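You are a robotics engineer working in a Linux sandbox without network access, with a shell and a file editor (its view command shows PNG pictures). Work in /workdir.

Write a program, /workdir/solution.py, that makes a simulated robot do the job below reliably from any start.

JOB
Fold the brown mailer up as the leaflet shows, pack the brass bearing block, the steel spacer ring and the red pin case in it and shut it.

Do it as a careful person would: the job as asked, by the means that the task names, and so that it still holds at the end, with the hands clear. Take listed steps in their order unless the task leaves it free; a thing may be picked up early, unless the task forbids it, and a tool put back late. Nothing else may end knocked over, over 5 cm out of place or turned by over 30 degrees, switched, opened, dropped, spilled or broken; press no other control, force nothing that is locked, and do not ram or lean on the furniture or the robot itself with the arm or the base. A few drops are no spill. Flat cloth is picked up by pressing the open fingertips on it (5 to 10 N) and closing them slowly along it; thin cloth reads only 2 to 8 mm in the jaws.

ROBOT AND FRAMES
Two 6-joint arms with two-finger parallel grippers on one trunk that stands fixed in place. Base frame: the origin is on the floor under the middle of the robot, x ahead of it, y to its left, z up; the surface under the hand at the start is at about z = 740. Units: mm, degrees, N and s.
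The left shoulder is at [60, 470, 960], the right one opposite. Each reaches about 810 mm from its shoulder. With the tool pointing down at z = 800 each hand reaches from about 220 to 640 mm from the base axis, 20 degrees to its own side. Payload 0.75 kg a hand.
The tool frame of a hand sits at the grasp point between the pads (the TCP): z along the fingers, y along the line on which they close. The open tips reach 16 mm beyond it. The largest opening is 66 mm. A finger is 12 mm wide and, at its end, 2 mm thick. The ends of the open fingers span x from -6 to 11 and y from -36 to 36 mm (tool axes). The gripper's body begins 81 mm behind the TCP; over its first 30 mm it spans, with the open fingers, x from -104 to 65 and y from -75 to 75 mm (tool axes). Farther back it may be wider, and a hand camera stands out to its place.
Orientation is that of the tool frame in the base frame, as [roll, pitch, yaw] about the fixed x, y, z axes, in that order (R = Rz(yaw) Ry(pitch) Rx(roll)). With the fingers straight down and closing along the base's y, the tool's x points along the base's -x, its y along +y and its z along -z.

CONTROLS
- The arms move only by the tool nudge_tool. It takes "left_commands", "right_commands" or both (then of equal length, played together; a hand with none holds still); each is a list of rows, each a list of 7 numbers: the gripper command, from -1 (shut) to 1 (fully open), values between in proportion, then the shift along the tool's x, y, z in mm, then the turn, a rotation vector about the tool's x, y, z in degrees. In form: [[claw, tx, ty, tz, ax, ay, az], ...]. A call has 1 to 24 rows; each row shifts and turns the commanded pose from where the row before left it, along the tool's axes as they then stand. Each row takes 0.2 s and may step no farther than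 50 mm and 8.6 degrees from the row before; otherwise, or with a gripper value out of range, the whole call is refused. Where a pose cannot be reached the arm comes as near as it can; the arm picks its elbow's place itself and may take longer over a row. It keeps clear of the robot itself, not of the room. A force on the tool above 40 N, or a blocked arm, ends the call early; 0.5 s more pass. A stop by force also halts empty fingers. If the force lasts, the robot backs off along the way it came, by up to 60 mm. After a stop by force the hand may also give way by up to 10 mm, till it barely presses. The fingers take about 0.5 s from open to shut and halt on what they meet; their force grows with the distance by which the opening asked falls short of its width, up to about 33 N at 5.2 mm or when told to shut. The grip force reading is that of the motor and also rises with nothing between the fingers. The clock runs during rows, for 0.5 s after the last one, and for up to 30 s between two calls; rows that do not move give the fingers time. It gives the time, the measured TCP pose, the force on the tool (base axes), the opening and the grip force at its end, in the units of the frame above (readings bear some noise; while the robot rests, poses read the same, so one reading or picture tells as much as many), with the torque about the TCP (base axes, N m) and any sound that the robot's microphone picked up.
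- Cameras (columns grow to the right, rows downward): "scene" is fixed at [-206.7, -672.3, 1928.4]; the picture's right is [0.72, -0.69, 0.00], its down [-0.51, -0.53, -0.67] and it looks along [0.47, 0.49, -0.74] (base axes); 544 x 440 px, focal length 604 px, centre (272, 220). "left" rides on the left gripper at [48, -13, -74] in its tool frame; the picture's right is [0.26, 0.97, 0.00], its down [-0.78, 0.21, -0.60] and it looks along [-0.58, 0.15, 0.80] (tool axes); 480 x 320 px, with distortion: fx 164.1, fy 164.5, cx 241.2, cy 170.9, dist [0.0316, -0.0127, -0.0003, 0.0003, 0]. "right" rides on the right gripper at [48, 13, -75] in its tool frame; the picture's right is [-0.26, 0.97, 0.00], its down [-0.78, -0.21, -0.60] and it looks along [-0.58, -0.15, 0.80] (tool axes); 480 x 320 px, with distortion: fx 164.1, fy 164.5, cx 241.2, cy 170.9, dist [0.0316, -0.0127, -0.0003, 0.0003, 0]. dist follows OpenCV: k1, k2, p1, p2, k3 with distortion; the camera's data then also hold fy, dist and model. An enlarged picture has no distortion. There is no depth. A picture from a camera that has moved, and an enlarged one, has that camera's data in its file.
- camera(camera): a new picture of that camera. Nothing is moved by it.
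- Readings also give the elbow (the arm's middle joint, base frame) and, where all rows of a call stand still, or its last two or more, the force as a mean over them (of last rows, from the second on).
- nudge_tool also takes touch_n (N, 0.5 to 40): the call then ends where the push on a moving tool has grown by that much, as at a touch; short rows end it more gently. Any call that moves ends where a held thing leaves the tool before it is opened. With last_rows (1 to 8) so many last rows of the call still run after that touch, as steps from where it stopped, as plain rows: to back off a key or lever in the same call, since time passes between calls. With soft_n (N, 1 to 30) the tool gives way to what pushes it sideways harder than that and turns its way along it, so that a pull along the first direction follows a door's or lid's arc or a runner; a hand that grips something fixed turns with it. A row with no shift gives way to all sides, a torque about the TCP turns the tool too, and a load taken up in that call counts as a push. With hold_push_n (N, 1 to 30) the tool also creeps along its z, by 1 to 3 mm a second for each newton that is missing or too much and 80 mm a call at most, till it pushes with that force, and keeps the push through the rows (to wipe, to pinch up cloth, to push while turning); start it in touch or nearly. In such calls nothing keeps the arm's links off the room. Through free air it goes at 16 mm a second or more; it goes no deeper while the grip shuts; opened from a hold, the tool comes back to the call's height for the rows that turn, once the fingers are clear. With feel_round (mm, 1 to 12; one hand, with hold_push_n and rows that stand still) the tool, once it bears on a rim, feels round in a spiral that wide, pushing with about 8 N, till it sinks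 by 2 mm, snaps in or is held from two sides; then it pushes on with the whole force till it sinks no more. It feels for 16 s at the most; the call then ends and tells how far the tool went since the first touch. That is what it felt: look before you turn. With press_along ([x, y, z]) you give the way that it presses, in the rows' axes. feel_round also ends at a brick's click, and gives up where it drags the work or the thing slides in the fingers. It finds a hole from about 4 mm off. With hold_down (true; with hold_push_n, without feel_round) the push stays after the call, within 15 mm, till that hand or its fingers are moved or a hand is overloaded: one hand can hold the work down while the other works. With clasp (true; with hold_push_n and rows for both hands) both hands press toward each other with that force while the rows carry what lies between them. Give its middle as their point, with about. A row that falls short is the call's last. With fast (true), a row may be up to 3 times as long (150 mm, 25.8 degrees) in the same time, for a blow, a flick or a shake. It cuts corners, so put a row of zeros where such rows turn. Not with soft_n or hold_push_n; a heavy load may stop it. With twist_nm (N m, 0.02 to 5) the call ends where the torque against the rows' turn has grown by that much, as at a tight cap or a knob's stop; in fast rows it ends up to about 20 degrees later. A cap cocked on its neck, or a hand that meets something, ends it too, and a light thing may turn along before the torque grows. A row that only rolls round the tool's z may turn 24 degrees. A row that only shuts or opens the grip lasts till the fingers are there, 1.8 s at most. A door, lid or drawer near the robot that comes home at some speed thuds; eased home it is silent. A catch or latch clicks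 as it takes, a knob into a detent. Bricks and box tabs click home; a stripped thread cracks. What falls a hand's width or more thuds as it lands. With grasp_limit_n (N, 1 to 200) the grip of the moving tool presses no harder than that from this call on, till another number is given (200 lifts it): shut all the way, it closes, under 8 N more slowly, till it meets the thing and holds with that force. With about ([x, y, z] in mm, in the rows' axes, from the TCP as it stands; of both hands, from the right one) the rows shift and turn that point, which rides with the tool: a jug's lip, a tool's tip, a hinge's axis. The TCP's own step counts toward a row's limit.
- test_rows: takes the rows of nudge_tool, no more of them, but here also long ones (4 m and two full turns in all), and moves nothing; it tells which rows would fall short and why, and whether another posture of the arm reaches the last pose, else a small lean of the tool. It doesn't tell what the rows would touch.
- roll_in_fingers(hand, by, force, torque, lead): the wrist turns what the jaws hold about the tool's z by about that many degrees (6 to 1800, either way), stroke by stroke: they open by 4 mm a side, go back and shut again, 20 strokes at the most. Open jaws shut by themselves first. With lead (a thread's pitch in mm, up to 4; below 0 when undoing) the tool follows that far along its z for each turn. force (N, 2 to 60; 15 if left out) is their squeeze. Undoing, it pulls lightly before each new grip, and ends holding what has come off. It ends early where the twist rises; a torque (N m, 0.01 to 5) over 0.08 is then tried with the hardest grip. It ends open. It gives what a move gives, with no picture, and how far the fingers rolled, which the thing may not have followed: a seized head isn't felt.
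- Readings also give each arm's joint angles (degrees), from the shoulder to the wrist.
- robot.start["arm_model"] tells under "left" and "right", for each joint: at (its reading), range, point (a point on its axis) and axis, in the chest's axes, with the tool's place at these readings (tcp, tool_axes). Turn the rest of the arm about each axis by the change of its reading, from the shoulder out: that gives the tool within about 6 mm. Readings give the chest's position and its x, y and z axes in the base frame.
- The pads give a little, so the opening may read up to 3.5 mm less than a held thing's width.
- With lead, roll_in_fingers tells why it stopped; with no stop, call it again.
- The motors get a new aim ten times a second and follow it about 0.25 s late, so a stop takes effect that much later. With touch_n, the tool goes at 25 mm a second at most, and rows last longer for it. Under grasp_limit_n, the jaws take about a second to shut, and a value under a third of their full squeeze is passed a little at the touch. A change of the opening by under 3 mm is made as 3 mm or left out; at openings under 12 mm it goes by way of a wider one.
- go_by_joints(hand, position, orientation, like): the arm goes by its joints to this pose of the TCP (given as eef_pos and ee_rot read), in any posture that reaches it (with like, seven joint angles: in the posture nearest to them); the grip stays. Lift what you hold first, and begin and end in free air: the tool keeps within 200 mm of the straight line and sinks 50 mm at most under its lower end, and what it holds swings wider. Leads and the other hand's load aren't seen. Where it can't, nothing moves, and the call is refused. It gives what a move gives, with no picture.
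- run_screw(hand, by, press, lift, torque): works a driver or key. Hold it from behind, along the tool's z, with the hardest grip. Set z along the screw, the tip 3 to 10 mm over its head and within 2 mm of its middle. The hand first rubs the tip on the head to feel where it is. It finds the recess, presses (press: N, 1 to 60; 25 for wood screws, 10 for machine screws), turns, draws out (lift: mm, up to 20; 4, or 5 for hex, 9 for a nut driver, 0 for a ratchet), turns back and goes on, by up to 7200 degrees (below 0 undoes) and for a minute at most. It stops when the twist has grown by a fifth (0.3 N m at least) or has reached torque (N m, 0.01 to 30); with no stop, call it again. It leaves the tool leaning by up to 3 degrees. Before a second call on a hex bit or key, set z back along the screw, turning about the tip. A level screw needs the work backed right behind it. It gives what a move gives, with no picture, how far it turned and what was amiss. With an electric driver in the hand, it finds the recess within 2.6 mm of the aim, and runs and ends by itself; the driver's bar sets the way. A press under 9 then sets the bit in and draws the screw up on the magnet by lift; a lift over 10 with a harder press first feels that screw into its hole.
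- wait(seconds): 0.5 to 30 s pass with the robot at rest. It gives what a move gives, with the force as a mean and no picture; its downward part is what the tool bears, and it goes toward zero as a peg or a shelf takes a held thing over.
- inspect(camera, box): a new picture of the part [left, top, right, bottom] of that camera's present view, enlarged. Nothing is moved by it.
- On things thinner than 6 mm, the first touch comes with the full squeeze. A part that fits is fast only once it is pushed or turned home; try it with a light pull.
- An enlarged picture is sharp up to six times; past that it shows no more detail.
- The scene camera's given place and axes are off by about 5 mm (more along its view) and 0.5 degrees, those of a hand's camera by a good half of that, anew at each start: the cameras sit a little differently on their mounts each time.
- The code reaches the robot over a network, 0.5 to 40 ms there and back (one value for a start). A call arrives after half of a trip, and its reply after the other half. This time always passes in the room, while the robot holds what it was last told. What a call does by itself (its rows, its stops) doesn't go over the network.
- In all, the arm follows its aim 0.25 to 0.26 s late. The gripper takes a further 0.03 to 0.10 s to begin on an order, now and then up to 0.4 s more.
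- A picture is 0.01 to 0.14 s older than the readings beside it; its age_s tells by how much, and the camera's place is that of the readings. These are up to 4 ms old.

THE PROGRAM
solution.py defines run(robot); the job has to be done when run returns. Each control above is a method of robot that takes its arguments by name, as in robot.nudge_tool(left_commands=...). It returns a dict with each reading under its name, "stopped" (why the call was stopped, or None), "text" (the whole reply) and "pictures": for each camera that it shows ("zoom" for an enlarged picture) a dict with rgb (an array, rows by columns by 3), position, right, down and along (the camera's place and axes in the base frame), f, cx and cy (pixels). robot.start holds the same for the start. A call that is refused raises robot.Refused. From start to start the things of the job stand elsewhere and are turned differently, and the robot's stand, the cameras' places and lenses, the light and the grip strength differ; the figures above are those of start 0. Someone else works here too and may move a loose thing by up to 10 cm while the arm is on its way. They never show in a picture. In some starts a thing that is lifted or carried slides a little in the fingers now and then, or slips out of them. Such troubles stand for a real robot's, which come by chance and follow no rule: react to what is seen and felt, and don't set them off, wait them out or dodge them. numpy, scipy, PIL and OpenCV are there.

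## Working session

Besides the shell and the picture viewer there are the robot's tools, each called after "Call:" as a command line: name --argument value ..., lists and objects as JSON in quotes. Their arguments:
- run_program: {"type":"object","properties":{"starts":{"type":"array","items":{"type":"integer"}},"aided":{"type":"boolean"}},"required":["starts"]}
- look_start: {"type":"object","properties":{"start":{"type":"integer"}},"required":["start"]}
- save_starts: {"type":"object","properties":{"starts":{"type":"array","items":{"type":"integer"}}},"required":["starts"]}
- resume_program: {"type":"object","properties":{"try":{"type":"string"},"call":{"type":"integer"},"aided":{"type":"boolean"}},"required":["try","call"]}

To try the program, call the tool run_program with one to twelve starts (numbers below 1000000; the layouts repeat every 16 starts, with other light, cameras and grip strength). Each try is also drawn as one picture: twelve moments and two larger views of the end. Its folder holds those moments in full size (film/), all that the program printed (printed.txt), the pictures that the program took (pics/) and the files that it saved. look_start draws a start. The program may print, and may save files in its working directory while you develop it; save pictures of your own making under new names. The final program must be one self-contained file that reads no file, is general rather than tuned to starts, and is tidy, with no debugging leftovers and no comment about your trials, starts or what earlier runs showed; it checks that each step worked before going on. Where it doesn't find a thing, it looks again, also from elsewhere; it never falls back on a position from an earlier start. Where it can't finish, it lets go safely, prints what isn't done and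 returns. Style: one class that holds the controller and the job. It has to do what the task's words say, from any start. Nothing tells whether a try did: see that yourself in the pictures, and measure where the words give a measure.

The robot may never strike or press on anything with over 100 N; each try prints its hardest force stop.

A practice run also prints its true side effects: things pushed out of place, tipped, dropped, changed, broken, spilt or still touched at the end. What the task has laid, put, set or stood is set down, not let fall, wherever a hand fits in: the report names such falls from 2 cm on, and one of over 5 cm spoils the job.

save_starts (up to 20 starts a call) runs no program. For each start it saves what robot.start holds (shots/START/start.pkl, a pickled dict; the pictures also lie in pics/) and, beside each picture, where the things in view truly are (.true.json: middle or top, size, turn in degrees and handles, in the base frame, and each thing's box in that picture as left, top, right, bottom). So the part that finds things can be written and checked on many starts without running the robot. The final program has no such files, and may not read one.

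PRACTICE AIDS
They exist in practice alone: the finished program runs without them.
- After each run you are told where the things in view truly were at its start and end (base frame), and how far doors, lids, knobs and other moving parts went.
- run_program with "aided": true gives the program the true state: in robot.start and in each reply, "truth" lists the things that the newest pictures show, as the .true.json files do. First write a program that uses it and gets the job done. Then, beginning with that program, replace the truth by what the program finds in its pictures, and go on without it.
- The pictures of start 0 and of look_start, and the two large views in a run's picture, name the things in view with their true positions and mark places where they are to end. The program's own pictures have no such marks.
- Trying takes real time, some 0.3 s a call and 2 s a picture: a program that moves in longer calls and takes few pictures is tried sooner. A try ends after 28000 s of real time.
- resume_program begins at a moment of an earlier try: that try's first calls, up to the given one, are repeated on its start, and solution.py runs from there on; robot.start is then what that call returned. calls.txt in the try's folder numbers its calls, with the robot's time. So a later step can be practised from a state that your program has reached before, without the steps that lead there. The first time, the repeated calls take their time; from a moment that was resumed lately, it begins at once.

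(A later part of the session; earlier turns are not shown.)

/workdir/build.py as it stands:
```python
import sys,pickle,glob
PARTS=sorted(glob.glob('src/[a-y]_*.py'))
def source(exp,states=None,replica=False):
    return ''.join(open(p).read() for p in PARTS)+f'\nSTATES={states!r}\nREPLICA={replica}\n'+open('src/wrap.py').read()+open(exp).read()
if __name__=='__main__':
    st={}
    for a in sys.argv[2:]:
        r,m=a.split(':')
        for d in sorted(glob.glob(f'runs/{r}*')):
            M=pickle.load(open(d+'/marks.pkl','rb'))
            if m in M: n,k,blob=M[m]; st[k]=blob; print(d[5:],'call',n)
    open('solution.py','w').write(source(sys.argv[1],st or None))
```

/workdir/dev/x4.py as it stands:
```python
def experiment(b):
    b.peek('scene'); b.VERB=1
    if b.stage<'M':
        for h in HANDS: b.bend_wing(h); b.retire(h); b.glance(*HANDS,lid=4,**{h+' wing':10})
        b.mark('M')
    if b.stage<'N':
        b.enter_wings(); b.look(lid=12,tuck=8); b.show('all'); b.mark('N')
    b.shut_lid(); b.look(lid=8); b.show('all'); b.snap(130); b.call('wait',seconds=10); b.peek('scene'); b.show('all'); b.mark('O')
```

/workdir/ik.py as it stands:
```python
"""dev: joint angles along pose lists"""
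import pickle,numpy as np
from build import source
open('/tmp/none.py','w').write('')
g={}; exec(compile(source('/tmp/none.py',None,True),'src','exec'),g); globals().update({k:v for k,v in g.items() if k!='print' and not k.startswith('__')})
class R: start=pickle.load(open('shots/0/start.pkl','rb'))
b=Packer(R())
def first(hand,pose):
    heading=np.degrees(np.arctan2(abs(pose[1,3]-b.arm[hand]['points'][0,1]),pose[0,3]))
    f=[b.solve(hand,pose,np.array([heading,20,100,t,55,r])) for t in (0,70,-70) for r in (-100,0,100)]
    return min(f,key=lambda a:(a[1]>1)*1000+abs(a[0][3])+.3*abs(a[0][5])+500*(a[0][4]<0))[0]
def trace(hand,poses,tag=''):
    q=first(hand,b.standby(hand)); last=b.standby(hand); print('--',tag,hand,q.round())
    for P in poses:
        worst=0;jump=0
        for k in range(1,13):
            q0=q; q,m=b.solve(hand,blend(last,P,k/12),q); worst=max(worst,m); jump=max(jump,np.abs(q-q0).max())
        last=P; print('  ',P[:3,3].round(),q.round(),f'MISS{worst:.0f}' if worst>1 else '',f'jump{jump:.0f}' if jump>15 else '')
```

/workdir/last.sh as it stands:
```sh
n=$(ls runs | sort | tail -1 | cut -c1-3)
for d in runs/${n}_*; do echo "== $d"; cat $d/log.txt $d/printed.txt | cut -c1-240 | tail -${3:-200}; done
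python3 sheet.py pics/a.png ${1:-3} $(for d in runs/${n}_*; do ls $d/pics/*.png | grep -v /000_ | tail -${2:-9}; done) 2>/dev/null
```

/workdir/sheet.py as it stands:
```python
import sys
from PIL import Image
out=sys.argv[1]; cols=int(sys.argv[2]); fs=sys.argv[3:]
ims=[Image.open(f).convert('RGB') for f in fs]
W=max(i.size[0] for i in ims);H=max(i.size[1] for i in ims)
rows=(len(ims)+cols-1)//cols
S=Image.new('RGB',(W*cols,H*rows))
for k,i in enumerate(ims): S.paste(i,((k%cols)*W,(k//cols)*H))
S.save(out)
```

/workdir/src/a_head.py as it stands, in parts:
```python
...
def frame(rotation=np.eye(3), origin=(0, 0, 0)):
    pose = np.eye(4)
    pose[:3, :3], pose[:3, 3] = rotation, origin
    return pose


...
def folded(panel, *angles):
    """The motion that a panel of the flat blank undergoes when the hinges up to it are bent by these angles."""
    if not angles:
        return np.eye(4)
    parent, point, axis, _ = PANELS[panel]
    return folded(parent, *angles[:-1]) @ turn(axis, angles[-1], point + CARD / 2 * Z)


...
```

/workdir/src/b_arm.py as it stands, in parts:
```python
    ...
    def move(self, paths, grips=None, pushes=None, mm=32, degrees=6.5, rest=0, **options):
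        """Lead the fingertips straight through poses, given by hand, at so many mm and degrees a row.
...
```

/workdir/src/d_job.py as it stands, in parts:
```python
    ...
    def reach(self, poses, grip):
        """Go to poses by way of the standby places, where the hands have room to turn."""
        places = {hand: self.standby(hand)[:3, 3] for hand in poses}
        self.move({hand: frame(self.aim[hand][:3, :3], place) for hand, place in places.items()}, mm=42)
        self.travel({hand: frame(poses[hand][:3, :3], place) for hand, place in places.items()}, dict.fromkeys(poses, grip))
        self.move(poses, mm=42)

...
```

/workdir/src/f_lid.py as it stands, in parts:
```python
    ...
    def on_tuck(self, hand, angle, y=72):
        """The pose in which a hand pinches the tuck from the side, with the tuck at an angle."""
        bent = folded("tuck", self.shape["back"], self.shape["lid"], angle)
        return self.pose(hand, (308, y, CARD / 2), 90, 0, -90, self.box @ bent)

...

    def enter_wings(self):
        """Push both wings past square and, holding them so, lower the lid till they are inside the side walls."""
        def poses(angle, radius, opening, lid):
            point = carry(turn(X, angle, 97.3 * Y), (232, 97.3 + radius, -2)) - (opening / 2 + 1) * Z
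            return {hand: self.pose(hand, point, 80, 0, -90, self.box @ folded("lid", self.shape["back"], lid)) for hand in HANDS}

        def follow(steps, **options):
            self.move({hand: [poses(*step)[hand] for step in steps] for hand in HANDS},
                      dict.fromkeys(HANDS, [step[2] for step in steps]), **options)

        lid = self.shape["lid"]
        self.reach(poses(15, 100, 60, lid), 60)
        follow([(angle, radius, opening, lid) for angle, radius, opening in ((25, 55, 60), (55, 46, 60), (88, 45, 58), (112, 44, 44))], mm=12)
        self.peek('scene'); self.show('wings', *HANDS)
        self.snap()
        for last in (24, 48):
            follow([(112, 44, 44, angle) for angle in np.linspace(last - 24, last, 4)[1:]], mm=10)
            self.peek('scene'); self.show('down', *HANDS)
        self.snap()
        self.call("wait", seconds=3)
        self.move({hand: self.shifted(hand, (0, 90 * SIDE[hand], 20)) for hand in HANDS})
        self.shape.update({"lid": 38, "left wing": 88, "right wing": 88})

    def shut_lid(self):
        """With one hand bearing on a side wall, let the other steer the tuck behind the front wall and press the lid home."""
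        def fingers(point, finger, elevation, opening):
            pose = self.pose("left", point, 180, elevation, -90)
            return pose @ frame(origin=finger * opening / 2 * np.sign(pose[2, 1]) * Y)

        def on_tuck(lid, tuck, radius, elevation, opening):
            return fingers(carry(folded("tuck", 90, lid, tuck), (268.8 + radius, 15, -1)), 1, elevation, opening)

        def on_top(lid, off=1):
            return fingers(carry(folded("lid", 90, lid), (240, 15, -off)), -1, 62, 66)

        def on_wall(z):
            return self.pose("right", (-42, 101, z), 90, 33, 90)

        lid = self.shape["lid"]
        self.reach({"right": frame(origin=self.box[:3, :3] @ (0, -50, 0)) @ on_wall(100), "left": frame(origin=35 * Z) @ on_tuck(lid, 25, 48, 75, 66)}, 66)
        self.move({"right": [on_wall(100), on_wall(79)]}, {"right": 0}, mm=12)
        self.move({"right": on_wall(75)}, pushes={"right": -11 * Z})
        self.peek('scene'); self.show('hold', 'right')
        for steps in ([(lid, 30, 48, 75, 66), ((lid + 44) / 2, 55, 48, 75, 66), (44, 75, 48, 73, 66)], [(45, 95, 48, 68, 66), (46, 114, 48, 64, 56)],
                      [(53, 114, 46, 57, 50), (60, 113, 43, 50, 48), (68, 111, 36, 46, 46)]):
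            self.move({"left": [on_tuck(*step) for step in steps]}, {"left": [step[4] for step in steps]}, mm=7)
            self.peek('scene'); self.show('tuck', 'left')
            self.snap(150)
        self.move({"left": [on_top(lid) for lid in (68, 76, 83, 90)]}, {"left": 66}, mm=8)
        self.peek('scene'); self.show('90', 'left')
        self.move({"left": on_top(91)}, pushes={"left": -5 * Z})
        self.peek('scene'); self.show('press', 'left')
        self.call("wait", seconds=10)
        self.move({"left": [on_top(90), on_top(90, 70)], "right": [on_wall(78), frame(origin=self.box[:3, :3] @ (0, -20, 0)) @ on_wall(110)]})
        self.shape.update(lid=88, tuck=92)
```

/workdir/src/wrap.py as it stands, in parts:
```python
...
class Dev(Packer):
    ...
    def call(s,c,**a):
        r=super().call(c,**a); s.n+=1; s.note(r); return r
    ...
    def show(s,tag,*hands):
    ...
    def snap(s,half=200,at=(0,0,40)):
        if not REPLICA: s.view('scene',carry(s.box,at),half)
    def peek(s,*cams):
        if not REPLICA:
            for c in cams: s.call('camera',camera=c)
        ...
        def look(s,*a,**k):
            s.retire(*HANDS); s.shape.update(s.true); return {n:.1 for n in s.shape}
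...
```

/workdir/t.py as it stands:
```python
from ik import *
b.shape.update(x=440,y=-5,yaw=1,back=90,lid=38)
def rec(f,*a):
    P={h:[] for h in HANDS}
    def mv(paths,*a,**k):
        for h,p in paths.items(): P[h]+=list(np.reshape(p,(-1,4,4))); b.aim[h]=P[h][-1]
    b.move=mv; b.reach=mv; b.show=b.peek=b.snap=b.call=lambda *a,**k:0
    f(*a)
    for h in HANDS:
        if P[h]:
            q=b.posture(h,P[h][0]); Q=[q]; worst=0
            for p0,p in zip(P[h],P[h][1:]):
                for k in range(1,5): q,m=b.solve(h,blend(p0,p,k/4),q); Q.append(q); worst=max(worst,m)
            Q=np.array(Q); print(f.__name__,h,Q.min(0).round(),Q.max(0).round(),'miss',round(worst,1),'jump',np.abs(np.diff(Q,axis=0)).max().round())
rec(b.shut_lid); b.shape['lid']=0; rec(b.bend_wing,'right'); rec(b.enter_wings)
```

Call:
resume_program --try "045_start0" --call 466 --aided true

```text
start 0: the program ran to its end; ended at 821 s after 92 calls; force stops 0; side effects: none; picture: runs/046_start0/film.png
truly, at the start (base frame, mm): brown mailer middle [324.0, 143.0, 741.0], turned -124.0 degrees; brass bearing block middle [541.0, -389.0, 748.0], turned 105.0 degrees; brown mailer inside top [327.0, 141.0, 743.0], turned -124.0 degrees; steel spacer ring middle [658.0, 450.0, 748.0], turned 159.0 degrees; red pin case middle [645.0, 238.0, 749.0], turned -63.0 degrees; brown mailer right back ear middle [331.0, -26.0, 741.0], turned to 0.0 degrees (shut 90.0, open 0.0); brown mailer right lid wing middle [423.0, -76.0, 741.0], turned to 0.0 degrees (shut 90.0, open 0.0); brown mailer right outer wall middle [242.0, 23.0, 741.0], turned to -0.0 degrees (shut 90.0, open 0.0); brown mailer back wall middle [409.0, 85.0, 741.0], turned to -0.0 degrees (shut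 90.0, open 0.0); brown mailer right wall top middle [219.0, -9.0, 741.0], turned to 0.0 degrees (shut 90.0, open 0.0); brown mailer lid middle [492.0, 28.0, 741.0], turned to -0.0 degrees (shut 90.0, open 0.0); brown mailer right inner wall middle [197.0, -42.0, 741.0], turned to 0.0 degrees (shut 90.0, open 0.0); brown mailer left front ear middle [316.0, 312.0, 741.0], turned to -0.0 degrees (shut 90.0, open 0.0); brown mailer left outer wall middle [406.0, 263.0, 741.0], turned to 0.0 degrees (shut 90.0, open 0.0); brown mailer left wall top middle [428.0, 296.0, 741.0], turned to 0.0 degrees (shut 90.0, open 0.0); brown mailer left inner wall middle [450.0, 328.0, 741.0], turned to 0.0 degrees (shut 90.0, open 0.0)
truly, at the end (base frame, mm): brown mailer middle [438.0, -8.0, 741.0], turned -92.0 degrees; brass bearing block middle [442.0, -49.0, 751.0], turned -2.0 degrees; brown mailer inside top [442.0, -8.0, 743.0], turned -92.0 degrees; steel spacer ring middle [416.0, 1.0, 751.0], turned -161.0 degrees; red pin case middle [445.0, 50.0, 752.0], turned -2.0 degrees; brown mailer right lid wing middle [459.0, -118.0, 871.0], turned to 63.6 degrees (shut 90.0, open 0.0); brown mailer left lid wing middle [469.0, 102.0, 871.0], turned to 59.0 degrees (shut 90.0, open 0.0); brown mailer left wall top middle [442.0, 97.0, 814.0], turned to 94.7 degrees (shut 90.0, open 0.0); brown mailer right wall top middle [433.0, -113.0, 814.0], turned to 94.9 degrees (shut 90.0, open 0.0); brown mailer left outer wall middle [442.0, 100.0, 778.0], turned to 89.6 degrees (shut 90.0, open 0.0); brown mailer right outer wall middle [433.0, -117.0, 778.0], turned to 89.7 degrees (shut 90.0, open 0.0); brown mailer left inner wall middle [442.0, 93.0, 778.0], turned to 84.7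 degrees (shut 90.0, open 0.0); brown mailer right inner wall middle [433.0, -110.0, 778.0], turned to 85.1 degrees (shut 90.0, open 0.0); brown mailer right front ear middle [397.0, -112.0, 777.0], turned to 89.6 degrees (shut 90.0, open 0.0); brown mailer tuck flap middle [437.0, -8.0, 944.0], turned to 65.7 degrees (shut 90.0, open 0.0); brown mailer lid middle [487.0, -10.0, 877.0], turned to 16.6 degrees (shut 90.0, open 0.0)
truly, parts that move: brown mailer right back ear turns from 90 (shut) to 0 (open) degrees: 0 at the start, 0 to 0 on the way, 0 at the end; brown mailer right lid wing turns from 90 (shut) to 0 (open) degrees: 0 at the start, 0 to 112.3 on the way, 63.6 at the end; brown mailer right outer wall turns from 90 (shut) to 0 (open) degrees: -0 at the start, -0 to 89.7 on the way, 89.7 at the end; brown mailer back wall turns from 90 (shut) to 0 (open) degrees: -0 at the start, -0 to 91 on the way, 89.2 at the end; brown mailer right wall top turns from 90 (shut) to 0 (open) degrees: 0 at the start, 0 to 95.1 on the way, 94.9 at the end; brown mailer lid turns from 90 (shut) to 0 (open) degrees: -0 at the start, -0 to 40.4 on the way, 16.6 at the end; brown mailer right inner wall turns from 90 (shut) to 0 (open) degrees: 0 at the start, 0 to 88.3 on the way, 85.1 at the end; brown mailer left front ear turns from 90 (shut) to 0 (open) degrees: -0 at the start, -0 to -0 on the way, -0 at the end
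```

```bash
cd /workdir; bash last.sh 3 1; d=$(ls -d runs/* | tail -1); python3 sheet.py pics/a.png 3 $(ls $d/pics/*zoom*.png | tail -9)
```

```text
== runs/046_start0
473 pinch     l[59 142 163] e[1.7 -1.3 2.5] f[-9 6 0] g2 box(-3,-2,0) 
476 bent      l[21 80 162] e[0.1 -0.9 3.1] f[-6 10 2] g2 box(-2,-2,0) lw110
480 left      l[-4 143 208] e[-0.1 0.5 0.4] f[6 -7 -1] g30 box(-2,-2,0) lw56
486 fit x 445(+3~0) y -2(+2~0) yaw 0(+0~0) lid 4(+2~0) lw 55(-1~1)
492 pinch     r[65 -140 163] e[1.1 3.6 2. ] f[0 -1 3] g2 box(-1,-2,1) 
495 bent      r[25 -84 162] e[4.5 -2.8 3.3] f[-6 -10  2] g2 box(-0,-3,-1) lid3 rw110
499 left      r[-7 -140 206] e[-1.3 2.2 -0.5] f[6 5 -2] g30 box(-0,-3,-1) rw55
505 fit x 449(+4~0) y -3(+2~0) yaw -1(-0~0) lid 4(+3~0) rw 52(-3~3)
MARK M 506 t 742.1
512 wings     l[50 88 168] e[3.9 5.5 2.4] f[-9 7 3] g44 r[52 -86 169] e[5.7 -3.3 2.7] f[-8 -5 4] g44 box(-4,-2,0) lid0 lw106 rw112
515 down      l[21 88 156] e[4.6 5.1 3. ] f[10 -3 -6] g44 r[22 -86 158] e[5.6 -3.1 4.8] f[8 2 -5] g44 box(-4,-2,0) lid15 rw110
517 down      l[-8 86 127] e[2.8 3.5 1.8] f[2 1 4] g44 r[-8 -85 129] e[3.2 -2.4 3.1] f[3 -2 4] g44 box(-4,-3,-1) lid40
526 fit x 441(+4~0) y -6(+2~0) yaw -2(-0~0) lid 22(+4~0) tk 46(-4~1)
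526 all       box(-4,-2,0) F89 B91 lid18 tk50 lfe90 lbe90 lw61 lO90 lT93 lI86 rfe90 rbe90 rw74 rO90 rT91 rI88
MARK N 527 t 769.1
533 hold      r[-42 -98 76] e[-0.5 2.7 1.3] f[1 2 21] g0 box(-4,-2,0) rw66 MISS23
535 tuck      l[-24 16 182] e[11.1 0.6 26. ] f[7 -8 11] g66 box(-4,-2,0) lid20 tk82 lT95 lI85 rw64 rT95 rI85 MISS21
538 tuck      l[-15 13 169] e[5.1 -1.9 36.2] f[-2 1 15] g56 box(-3,-2,0) tk125
541 tuck      l[-41 15 101] e[-1.  0. -1.9] f[1 -3 3] g47 box(-3,-2,0) lid16 tk68 lw59
544 90        l[-61 18 61] e[2.  2.5 -0.4] f[2 0 3] g66 box(-3,-2,0) B89
546 press     l[-67 20 48] e[-3.7  5.2 -11.5] f[1 -1 4] g66 box(-3,-2,0) 
554 fit x 441(+3~0) y -7(+1~0) yaw -2(-0~0) lid 91(+75~1)
554 all       box(-3,-1,0) F90 B89 lid17 tk66 lfe90 lbe90 lw59 lO90 lT95 lI85 rfe90 rbe90 rw64 rO90 rT95 rI85
557 all       box(-3,-1,0) F90 B89 lid17 tk66 lfe90 lbe90 lw59 lO90 lT95 lI85 rfe90 rbe90 rw64 rO90 rT95 rI85
MARK O 558 t 820.6
time 820.6
```

View /workdir/pics/a.png

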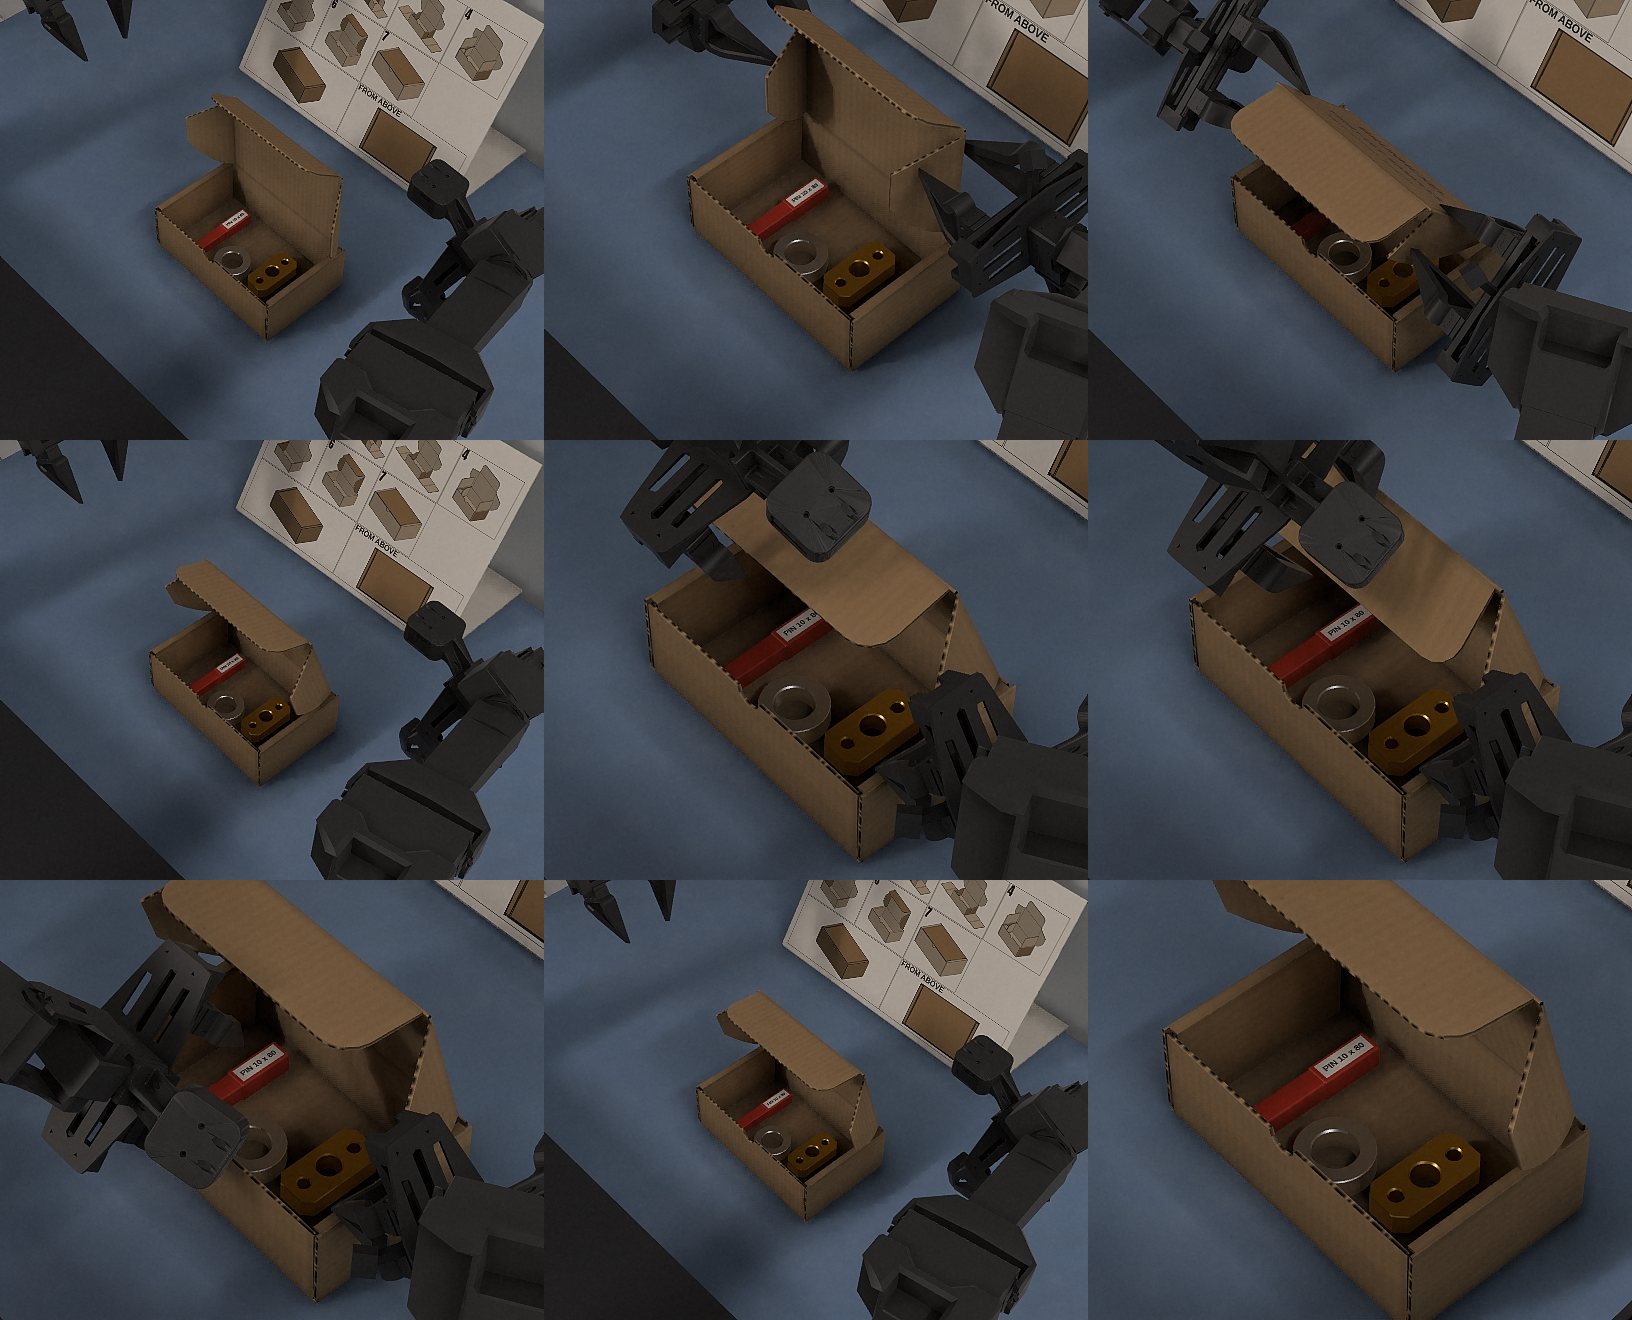

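```bash
cd /workdir
python3 - <<'E'
s=open('src/f_lid.py').read()
a=s.index("    def enter_wings("); b=s.index("    def shut_lid(")
s=s[:a]+'''    def enter_wings(self):
        """Push both wings past square with one finger of each hand, and lower the lid with the other till they are inside."""
        def pose(hand, lid, x, y, z, tilt, opening):
            rear = self.pose(hand, (x, y, z), 80, -tilt, -90, self.box @ folded("lid", self.shape["back"], lid))
            return rear @ frame(origin=opening / 2 * np.sign(rear[:3, 1] @ self.box[:3, :3] @ (-1, 0, -1)) * Y)

        def follow(*steps):
            self.move({hand: [pose(hand, *step) for step in steps] for hand in HANDS},
                      dict.fromkeys(HANDS, [step[-1] for step in steps]), mm=11)

        lid = self.shape["lid"]
        self.reach({hand: pose(hand, lid, 232, 194, -37, 0, 60) for hand in HANDS}, 60)
        follow((lid, 232, 147, -39, 0, 60), (lid, 232, 124, -25, 0, 60), (lid, 232, 99, -15, 0, 58), (lid, 232, 78, -2, 0, 43))
        self.peek('scene'); self.show('wings', *HANDS)
        follow(*[(angle, 232, 78, 0, 0, 42) for angle in np.linspace(lid, 48, 5)[1:]])
        self.peek('scene'); self.show('down', *HANDS)
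        follow((51, 238, 78, 0, 20, 42), (55, 244, 80, 0, 38, 42), (63, 244, 80, 0, 38, 42), (71, 244, 80, 0, 38, 42))
        self.peek('scene'); self.show('down', *HANDS)
        self.snap()
        self.call("wait", seconds=4)
        follow((55, 244, 80, 0, 38, 42), (40, 244, 84, 0, 38, 42), (35, 244, 150, -40, 38, 42))
        self.shape.update({"lid": 38, "left wing": 88, "right wing": 88})

'''+s[b:]
s=s.replace("(268.8 + radius, 15, -1)), 1,","(268.8 + radius, 25, -1)), 1,").replace("(240, 15, -off)","(240, 25, -off)")
s=s.replace("on_tuck(lid, 25, 48, 75, 66)","on_tuck(lid, 25, 48, 62, 66)").replace("(lid, 30, 48, 75, 66), ((lid + 44) / 2, 55, 48, 75, 66), (44, 75, 48, 73, 66)","(lid, 30, 48, 64, 66), ((lid + 44) / 2, 55, 48, 68, 66), (44, 75, 48, 70, 66)")
s=s.replace("frame(origin=35 * Z) @ on_tuck","frame(origin=20 * Z) @ on_tuck")
open('src/f_lid.py','w').write(s)
s=open('dev/x4.py').read()
s=s.replace("b.look(lid=12,tuck=8)","b.look(lid=16,tuck=8)").replace("b.look(lid=8)","b.look(lid=30)")
open('dev/x4.py','w').write(s)
E
sed -i 's/lid=38)/lid=30)/' t.py; python3 t.py; python3 build.py dev/x4.py 046:M
```

```text
shut_lid left [ 59.  36.  49. -53.  52. -29.] [ 67.  42.  82. -18.  80.   9.] miss 0.0 jump 6.0
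shut_lid right [ 21.  27. 111.  83.  48. -46.] [ 28.  34. 116.  89.  53. -41.] miss 0.0 jump 2.0
bend_wing right [ 21.   9.  70. -37.  26. -83.] [ 56.  36. 105.  37.  68.  87.] miss 0.0 jump 12.0
enter_wings left [  8.  31.  74.  60.  46. -24.] [ 31.  42. 111. 121.  88.  48.] miss 0.0 jump 8.0
enter_wings right [  7.  32.  71.  59.  49. -23.] [ 29.  43. 110. 117.  91.  50.] miss 0.0 jump 7.0
046_start0 call 506
```

Call:
resume_program --try "046_start0" --call 506 --aided true

```text
start 0: the program ran to its end; ended at 793 s after 37 calls; force stops 1, the hardest at 40 N; side effects: sample box lid is still touched; sample box flap is still touched; sample box right roll is still touched; picture: runs/047_start0/film.png
truly, at the start (base frame, mm): brown mailer middle [324.0, 143.0, 741.0], turned -124.0 degrees; brass bearing block middle [541.0, -389.0, 748.0], turned 105.0 degrees; brown mailer inside top [327.0, 141.0, 743.0], turned -124.0 degrees; steel spacer ring middle [658.0, 450.0, 748.0], turned 159.0 degrees; red pin case middle [645.0, 238.0, 749.0], turned -63.0 degrees; brown mailer right back ear middle [331.0, -26.0, 741.0], turned to 0.0 degrees (shut 90.0, open 0.0); brown mailer right lid wing middle [423.0, -76.0, 741.0], turned to 0.0 degrees (shut 90.0, open 0.0); brown mailer right outer wall middle [242.0, 23.0, 741.0], turned to -0.0 degrees (shut 90.0, open 0.0); brown mailer back wall middle [409.0, 85.0, 741.0], turned to -0.0 degrees (shut 90.0, open 0.0); brown mailer right wall top middle [219.0, -9.0, 741.0], turned to 0.0 degrees (shut 90.0, open 0.0); brown mailer lid middle [492.0, 28.0, 741.0], turned to -0.0 degrees (shut 90.0, open 0.0); brown mailer right inner wall middle [197.0, -42.0, 741.0], turned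 to 0.0 degrees (shut 90.0, open 0.0); brown mailer left front ear middle [316.0, 312.0, 741.0], turned to -0.0 degrees (shut 90.0, open 0.0); brown mailer left outer wall middle [406.0, 263.0, 741.0], turned to 0.0 degrees (shut 90.0, open 0.0); brown mailer left wall top middle [428.0, 296.0, 741.0], turned to 0.0 degrees (shut 90.0, open 0.0); brown mailer left inner wall middle [450.0, 328.0, 741.0], turned to 0.0 degrees (shut 90.0, open 0.0)
truly, at the end (base frame, mm): brown mailer middle [430.0, -6.0, 741.0], turned -92.0 degrees; brass bearing block middle [435.0, -47.0, 751.0], turned -3.0 degrees; brown mailer inside top [434.0, -6.0, 743.0], turned -92.0 degrees; steel spacer ring middle [410.0, 3.0, 751.0], turned -161.0 degrees; red pin case middle [438.0, 52.0, 752.0], turned -2.0 degrees; brown mailer tuck flap middle [391.0, -4.0, 880.0], turned to 105.7 degrees (shut 90.0, open 0.0); brown mailer right wall top middle [426.0, -111.0, 814.0], turned to 94.9 degrees (shut 90.0, open 0.0); brown mailer right front ear middle [389.0, -110.0, 777.0], turned to 89.6 degrees (shut 90.0, open 0.0); brown mailer right lid wing middle [428.0, -104.0, 843.0], turned to 88.2 degrees (shut 90.0, open 0.0); brown mailer right outer wall middle [426.0, -114.0, 778.0], turned to 89.7 degrees (shut 90.0, open 0.0); brown mailer right inner wall middle [426.0, -108.0, 778.0], turned to 85.4 degrees (shut 90.0, open 0.0); brown mailer lid middle [453.0, -7.0, 862.0], turned to 43.6 degrees (shut 90.0, open 0.0); brown mailer left lid wing middle [436.0, 92.0, 843.0], turned to 88.2 degrees (shut 90.0, open 0.0); brown mailer front wall middle [364.0, -3.0, 778.0], turned to 89.5 degrees (shut 90.0, open 0.0); brown mailer left wall top middle [435.0, 99.0, 814.0],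 turned to 92.5 degrees (shut 90.0, open 0.0); brown mailer left inner wall middle [434.0, 95.0, 778.0], turned to 86.9 degrees (shut 90.0, open 0.0)
truly, parts that move: brown mailer right back ear turns from 90 (shut) to 0 (open) degrees: 0 at the start, 0 to 0 on the way, 0 at the end; brown mailer right lid wing turns from 90 (shut) to 0 (open) degrees: 0 at the start, 0 to 118.3 on the way, 88.2 at the end; brown mailer right outer wall turns from 90 (shut) to 0 (open) degrees: -0 at the start, -0 to 89.7 on the way, 89.7 at the end; brown mailer back wall turns from 90 (shut) to 0 (open) degrees: -0 at the start, -0 to 91.1 on the way, 89.7 at the end; brown mailer right wall top turns from 90 (shut) to 0 (open) degrees: 0 at the start, 0 to 94.9 on the way, 94.9 at the end; brown mailer lid turns from 90 (shut) to 0 (open) degrees: -0 at the start, -0 to 62.1 on the way, 43.6 at the end; brown mailer right inner wall turns from 90 (shut) to 0 (open) degrees: 0 at the start, 0 to 88.5 on the way, 85.4 at the end; brown mailer left front ear turns from 90 (shut) to 0 (open) degrees: -0 at the start, -0 to -0 on the way, -0 at the end
```

```bash
cd /workdir; bash last.sh 3 1; d=$(ls -d runs/* | tail -1); python3 sheet.py pics/a.png 3 $(ls $d/pics/*zoom*.png | tail -9)
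```

```text
== runs/047_start0
513 wings     l[50 85 170] e[4.6 6.6 4.3] f[-9 7 2] g43 r[51 -81 168] e[5.2 -3.1 2.6] f[-8 -7 5] g43 box(-4,-2,0) lid0 lw111 rw118
515 down      l[-9 82 125] e[3.3 4.1 0.9] f[1 2 5] g43 r[-10 -80 127] e[2.6 -1.6 3.3] f[2 -2 5] g43 box(-4,-3,-1) lid42
517 down      l[-36 93 100] e[1.2 0. 2.7] f[9 -4 -3] g43 r[-37 -92 102] e[0.4 1.1 4.9] f[8 3 -3] g43 box(-18,-3,-1) B91 lid62 lw89 rw89
526 fit x 431(+1~0) y -4(+2~0) yaw -3(-1~0) lid 45(+3~0) tk 46(-3~2)
526 all       box(-1,-2,1) F89 B91 lid42 tk50 lfe90 lbe90 lw88 lO90 lT93 lI87 rfe90 rbe90 rw88 rO90 rT91 rI88
MARK N 527 t 773.9
533 hold      r[-42 -100  76] e[-0.4 1.1 1.1] f[-2 -1 19] g0 box(-1,-2,1) rT94 rI86
535 tuck      l[-37 23 161] e[-1.9 -2.2 3.2] f[-9 10 0] g66 box(-1,-2,1) tk72
538 tuck      l[-25 23 132] e[-5. -2.1 0.1] f[-1 0 4] g57 box(-1,-2,1) lid45 tk105
541 tuck      l[-26 24 121] e[13.2 -1.4 17.8] f[6 -4 13] g48 box(-1,-2,1) lid51 tk118
STOPPED stopped in row 9 (left hand): the force on the tool passed its limit at 40 N (the readings are from after the stop); the commanded pose is now the mea
   NOTE 543 stops so far 1, the hardest at 40 N
Traceback (most recent call last):
  File "solution.py", line 1194, in run
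    try: experiment(b)
         ~~~~~~~~~~^^^
  File "solution.py", line 1205, in experiment
    b.shut_lid(); b.look(lid=30); b.show('all'); b.snap(130); b.call('wait',seconds=10); b.peek('scene'); b.show('all'); b.mark('O')
    ~~~~~~~~~~^^
  File "solution.py", line 1099, in shut_lid
    self.move({"left": [on_top(lid) for lid in (68, 76, 83, 90)]}, {"left": 66}, mm=8)
    ~~~~~~~~~^^^^^^^^^^^^^^^^^^^^^^^^^^^^^^^^^^^^^^^^^^^^^^^^^^^^^^^^^^^^^^^^^^^^^^^^^
  File "solution.py", line 296, in move
    raise Trouble(f"a move was stopped: {stop}")
<run_path>.Trouble: a move was stopped: stopped in row 9 (left hand): the force on the tool passed its limit at 40 N (the readings are from after the stop); the commanded pose is now the measured one

time 792.9
```

View /workdir/pics/a.png

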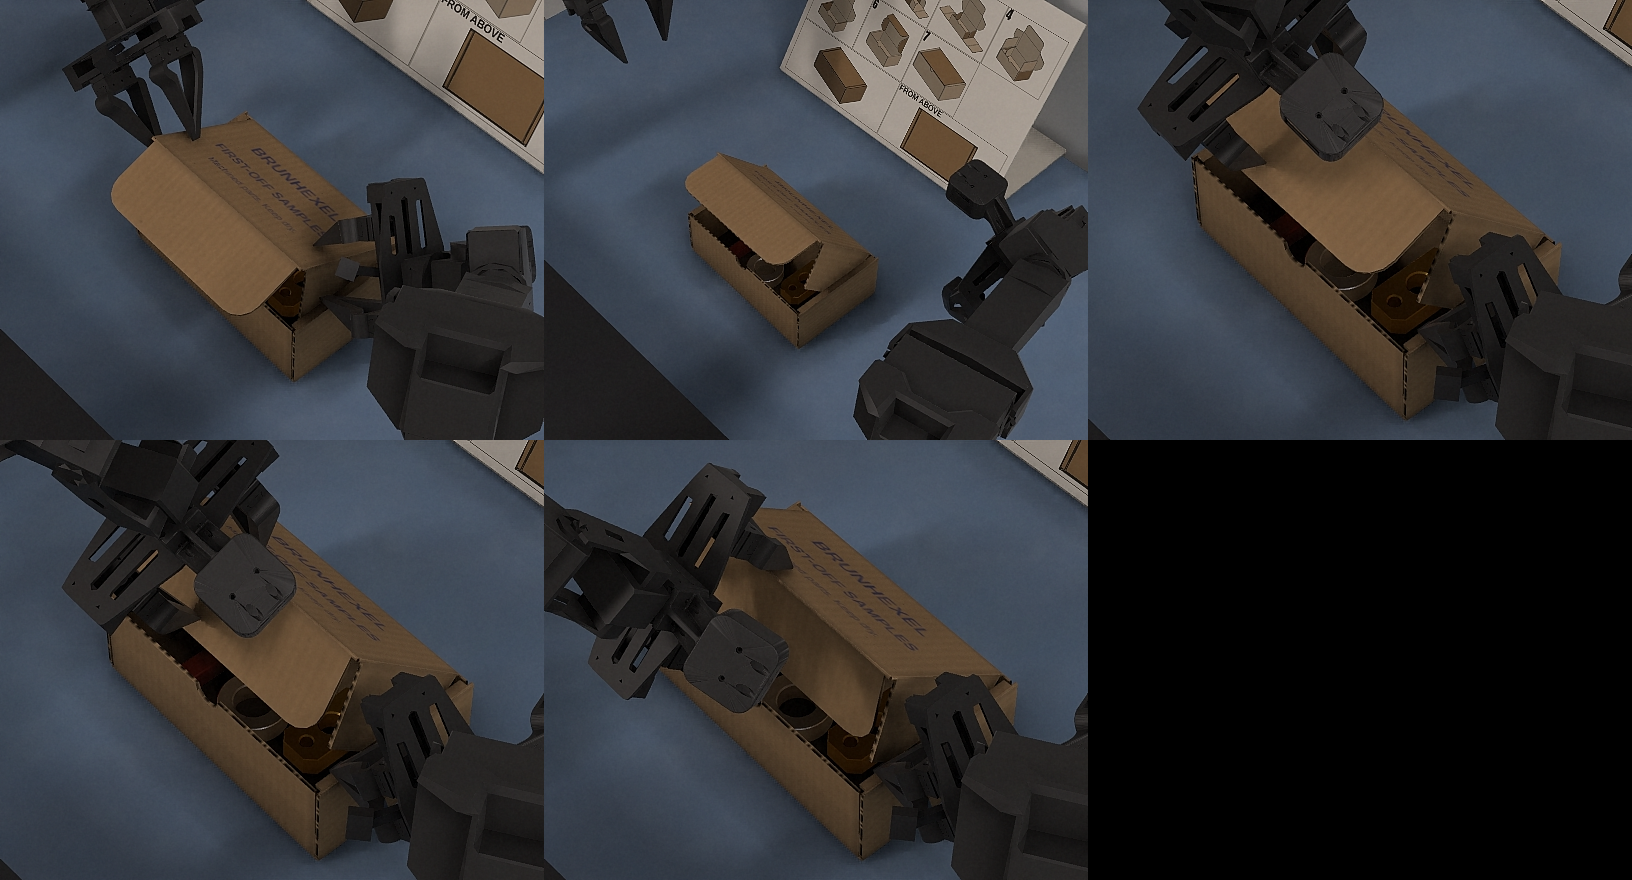

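```bash
cd /workdir; python3 - <<'E'
s=open('src/f_lid.py').read()
s=s.replace('''            return self.pose("right", (-42, 101, z), 90, 33, 90)''','''            return self.pose("right", (-58, y, z), 96, 30, 90)''').replace("def on_wall(z):","def on_wall(z, y=103):")
s=s.replace('frame(origin=self.box[:3, :3] @ (0, -50, 0)) @ on_wall(100)','on_wall(100, 140)')
s=s.replace('''        self.move({"left": [on_top(lid) for lid in (68, 76, 83, 90)]}''','''        self.move({"right": [on_wall(78), on_wall(100, 140)]})
        self.move({"left": [on_top(lid) for lid in (68, 76, 83, 90)]}''')
s=s.replace(''', "right": [on_wall(78), frame(origin=self.box[:3, :3] @ (0, -20, 0)) @ on_wall(110)]})''','})')
open('src/f_lid.py','w').write(s)
E
python3 build.py dev/x4.py 047:N
```

```text
047_start0 call 527
```

Call:
resume_program --try "047_start0" --call 527 --aided true

```text
start 0: the program ran to its end; ended at 824 s after 33 calls; force stops 0; side effects: none; picture: runs/048_start0/film.png
truly, at the start (base frame, mm): brown mailer middle [324.0, 143.0, 741.0], turned -124.0 degrees; brass bearing block middle [541.0, -389.0, 748.0], turned 105.0 degrees; brown mailer inside top [327.0, 141.0, 743.0], turned -124.0 degrees; steel spacer ring middle [658.0, 450.0, 748.0], turned 159.0 degrees; red pin case middle [645.0, 238.0, 749.0], turned -63.0 degrees; brown mailer right back ear middle [331.0, -26.0, 741.0], turned to 0.0 degrees (shut 90.0, open 0.0); brown mailer right lid wing middle [423.0, -76.0, 741.0], turned to 0.0 degrees (shut 90.0, open 0.0); brown mailer right outer wall middle [242.0, 23.0, 741.0], turned to -0.0 degrees (shut 90.0, open 0.0); brown mailer back wall middle [409.0, 85.0, 741.0], turned to -0.0 degrees (shut 90.0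, open 0.0); brown mailer right wall top middle [219.0, -9.0, 741.0], turned to 0.0 degrees (shut 90.0, open 0.0); brown mailer lid middle [492.0, 28.0, 741.0], turned to -0.0 degrees (shut 90.0, open 0.0); brown mailer right inner wall middle [197.0, -42.0, 741.0], turned to 0.0 degrees (shut 90.0, open 0.0); brown mailer left front ear middle [316.0, 312.0, 741.0], turned to -0.0 degrees (shut 90.0, open 0.0); brown mailer left outer wall middle [406.0, 263.0, 741.0], turned to 0.0 degrees (shut 90.0, open 0.0); brown mailer left wall top middle [428.0, 296.0, 741.0], turned to 0.0 degrees (shut 90.0, open 0.0); brown mailer left inner wall middle [450.0, 328.0, 741.0], turned to 0.0 degrees (shut 90.0, open 0.0)
truly, at the end (base frame, mm): brown mailer left wall top middle [435.0, 99.0, 814.0], turned to 92.5 degrees (shut 90.0, open 0.0); brown mailer right wall top middle [426.0, -111.0, 814.0], turned to 94.0 degrees (shut 90.0, open 0.0); brown mailer left outer wall middle [435.0, 102.0, 778.0], turned to 89.6 degrees (shut 90.0, open 0.0); brown mailer right outer wall middle [426.0, -114.0, 778.0], turned to 89.7 degrees (shut 90.0, open 0.0); brown mailer left lid wing middle [435.0, 91.0, 785.0], turned to 89.2 degrees (shut 90.0, open 0.0); brown mailer left inner wall middle [435.0, 95.0, 778.0], turned to 86.9 degrees (shut 90.0, open 0.0); brown mailer right lid wing middle [427.0, -103.0, 785.0], turned to 89.1 degrees (shut 90.0, open 0.0); brown mailer right inner wall middle [426.0, -107.0, 778.0], turned to 85.5 degrees (shut 90.0, open 0.0); brown mailer right front ear middle [389.0, -110.0, 777.0], turned to 89.6 degrees (shut 90.0, open 0.0); brown mailer lid middle [431.0, -6.0, 812.0], turned to 91.0 degrees (shut 90.0, open 0.0); brown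 mailer back wall middle [496.0, -9.0, 778.0], turned to 91.0 degrees (shut 90.0, open 0.0); brown mailer tuck flap middle [367.0, -3.0, 777.0], turned to 88.7 degrees (shut 90.0, open 0.0); brown mailer front wall middle [363.0, -3.0, 778.0], turned to 89.3 degrees (shut 90.0, open 0.0); leaflet middle [798.0, 75.0, 873.0], turned -91.0 degrees
truly, parts that move: brown mailer right back ear turns from 90 (shut) to 0 (open) degrees: 0 at the start, 0 to 0 on the way, 0 at the end; brown mailer right lid wing turns from 90 (shut) to 0 (open) degrees: 0 at the start, 0 to 118.3 on the way, 89.1 at the end; brown mailer right outer wall turns from 90 (shut) to 0 (open) degrees: -0 at the start, -0 to 89.7 on the way, 89.7 at the end; brown mailer back wall turns from 90 (shut) to 0 (open) degrees: -0 at the start, -0 to 91 on the way, 91 at the end; brown mailer right wall top turns from 90 (shut) to 0 (open) degrees: 0 at the start, 0 to 94.8 on the way, 94 at the end; brown mailer lid turns from 90 (shut) to 0 (open) degrees: -0 at the start, -0 to 91 on the way, 91 at the end; brown mailer right inner wall turns from 90 (shut) to 0 (open) degrees: 0 at the start, 0 to 88.5 on the way, 85.5 at the end; brown mailer left front ear turns from 90 (shut) to 0 (open) degrees: -0 at the start, -0 to -0 on the way, -0 at the end
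```

```bash
cd /workdir; bash last.sh 3 1; d=$(ls -d runs/* | tail -1); python3 sheet.py pics/a.png 3 $(ls $d/pics/*zoom*.png | tail -6)
```

```text
== runs/048_start0
534 hold      r[-59 -101  77] e[-0.5 1.8 2.2] f[0 0 19] g0 box(-1,-2,1) rT94 rI86
536 tuck      l[-37 23 159] e[-1.6 -2.1 1.6] f[-8 12 1] g66 box(-1,-2,1) tk72
539 tuck      l[-24 24 133] e[-3.7 -1.1 0.5] f[-2 0 5] g57 box(-1,-2,1) lid45 tk105
542 tuck      l[-40 24 105] e[-0.8 -1.3 1.4] f[0 -1 5] g46 box(-1,-2,1) lid63
546 90        l[-61 23 66] e[2.3 -1.6 3.9] f[1 -1 5] g66 box(-1,-2,1) lid86 tk94
548 press     l[-65 26 56] e[-2.  1.3 -4.4] f[2 -1 7] g66 box(-1,-2,1) lid91 tk89
556 fit x 433(+3~0) y -5(+1~0) yaw -2(-0~0) lid 108(+17~1)
556 all       box(-3,-2,0) F89 B91 lid91 tk89 lfe90 lbe90 lw89 lO90 lT92 lI87 rfe90 rbe90 rw89 rO90 rT94 rI86
559 all       box(-3,-2,0) F89 B91 lid91 tk89 lfe90 lbe90 lw89 lO90 lT92 lI87 rfe90 rbe90 rw89 rO90 rT94 rI86
MARK O 560 t 824.4
time 824.4
```

View /workdir/pics/a.png

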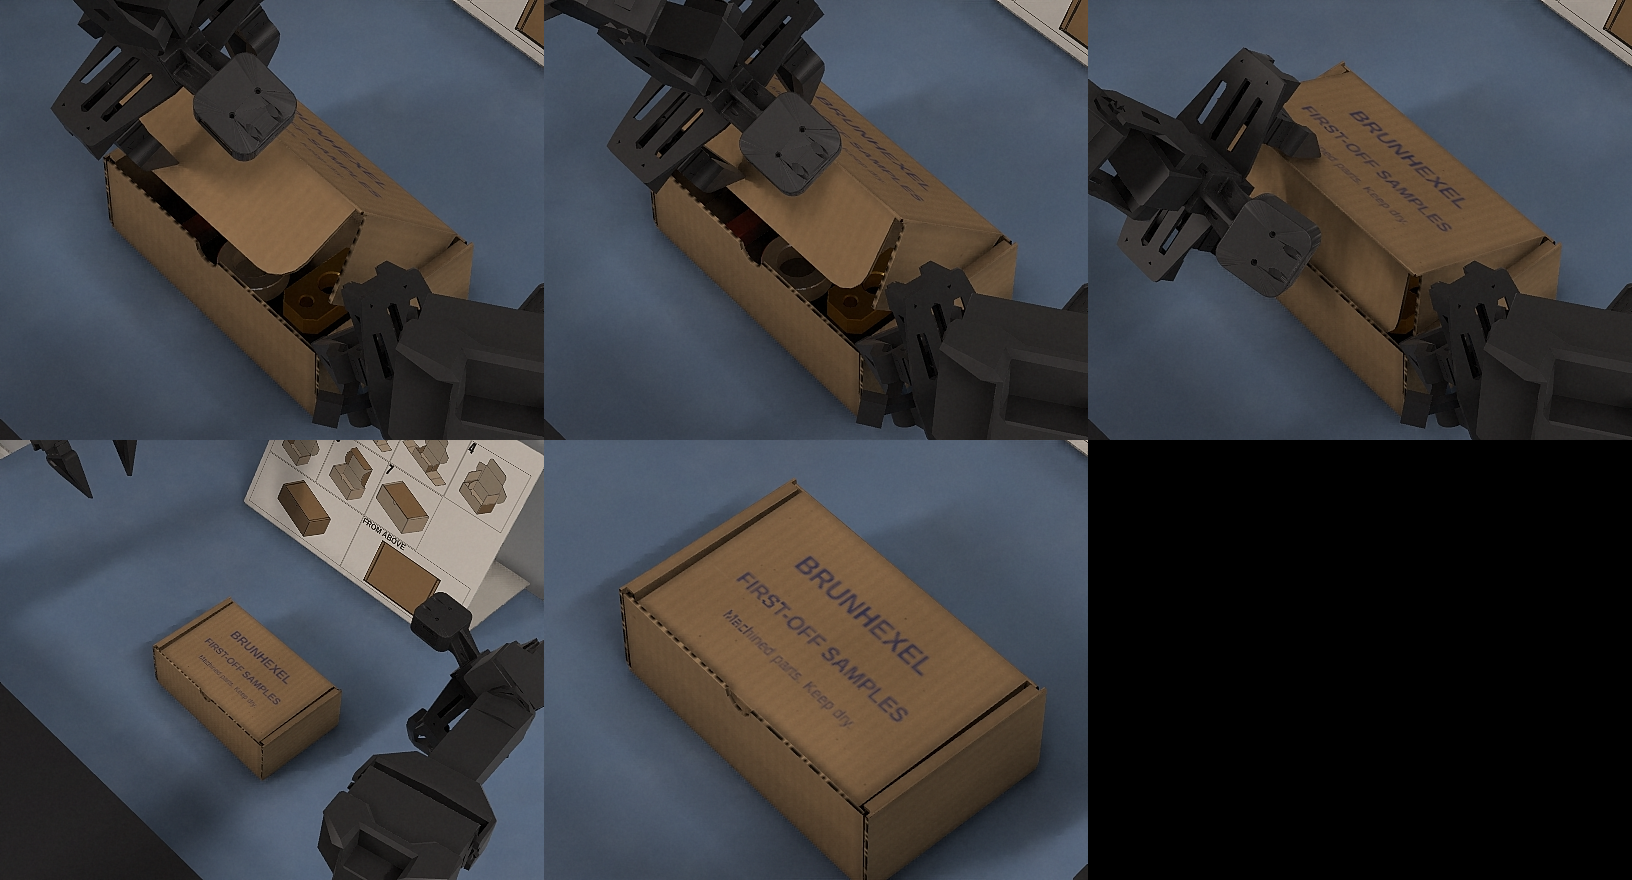

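```bash
cd /workdir
cp -r src src_ok1; ls runs/043_start0 runs/044_start0 | head -40
```

```text
runs/043_start0:
calls.txt
film
film.png
log.txt
pics
printed.txt
solution.py
view368.pkl
view369.pkl
view373.pkl
view386.pkl
view391.pkl

runs/044_start0:
calls.txt
film
film.png
log.txt
marks.pkl
pics
printed.txt
solution.py
view368.pkl
view369.pkl
view373.pkl
view389.pkl
view394.pkl
view411.pkl
view419.pkl
view435.pkl
```

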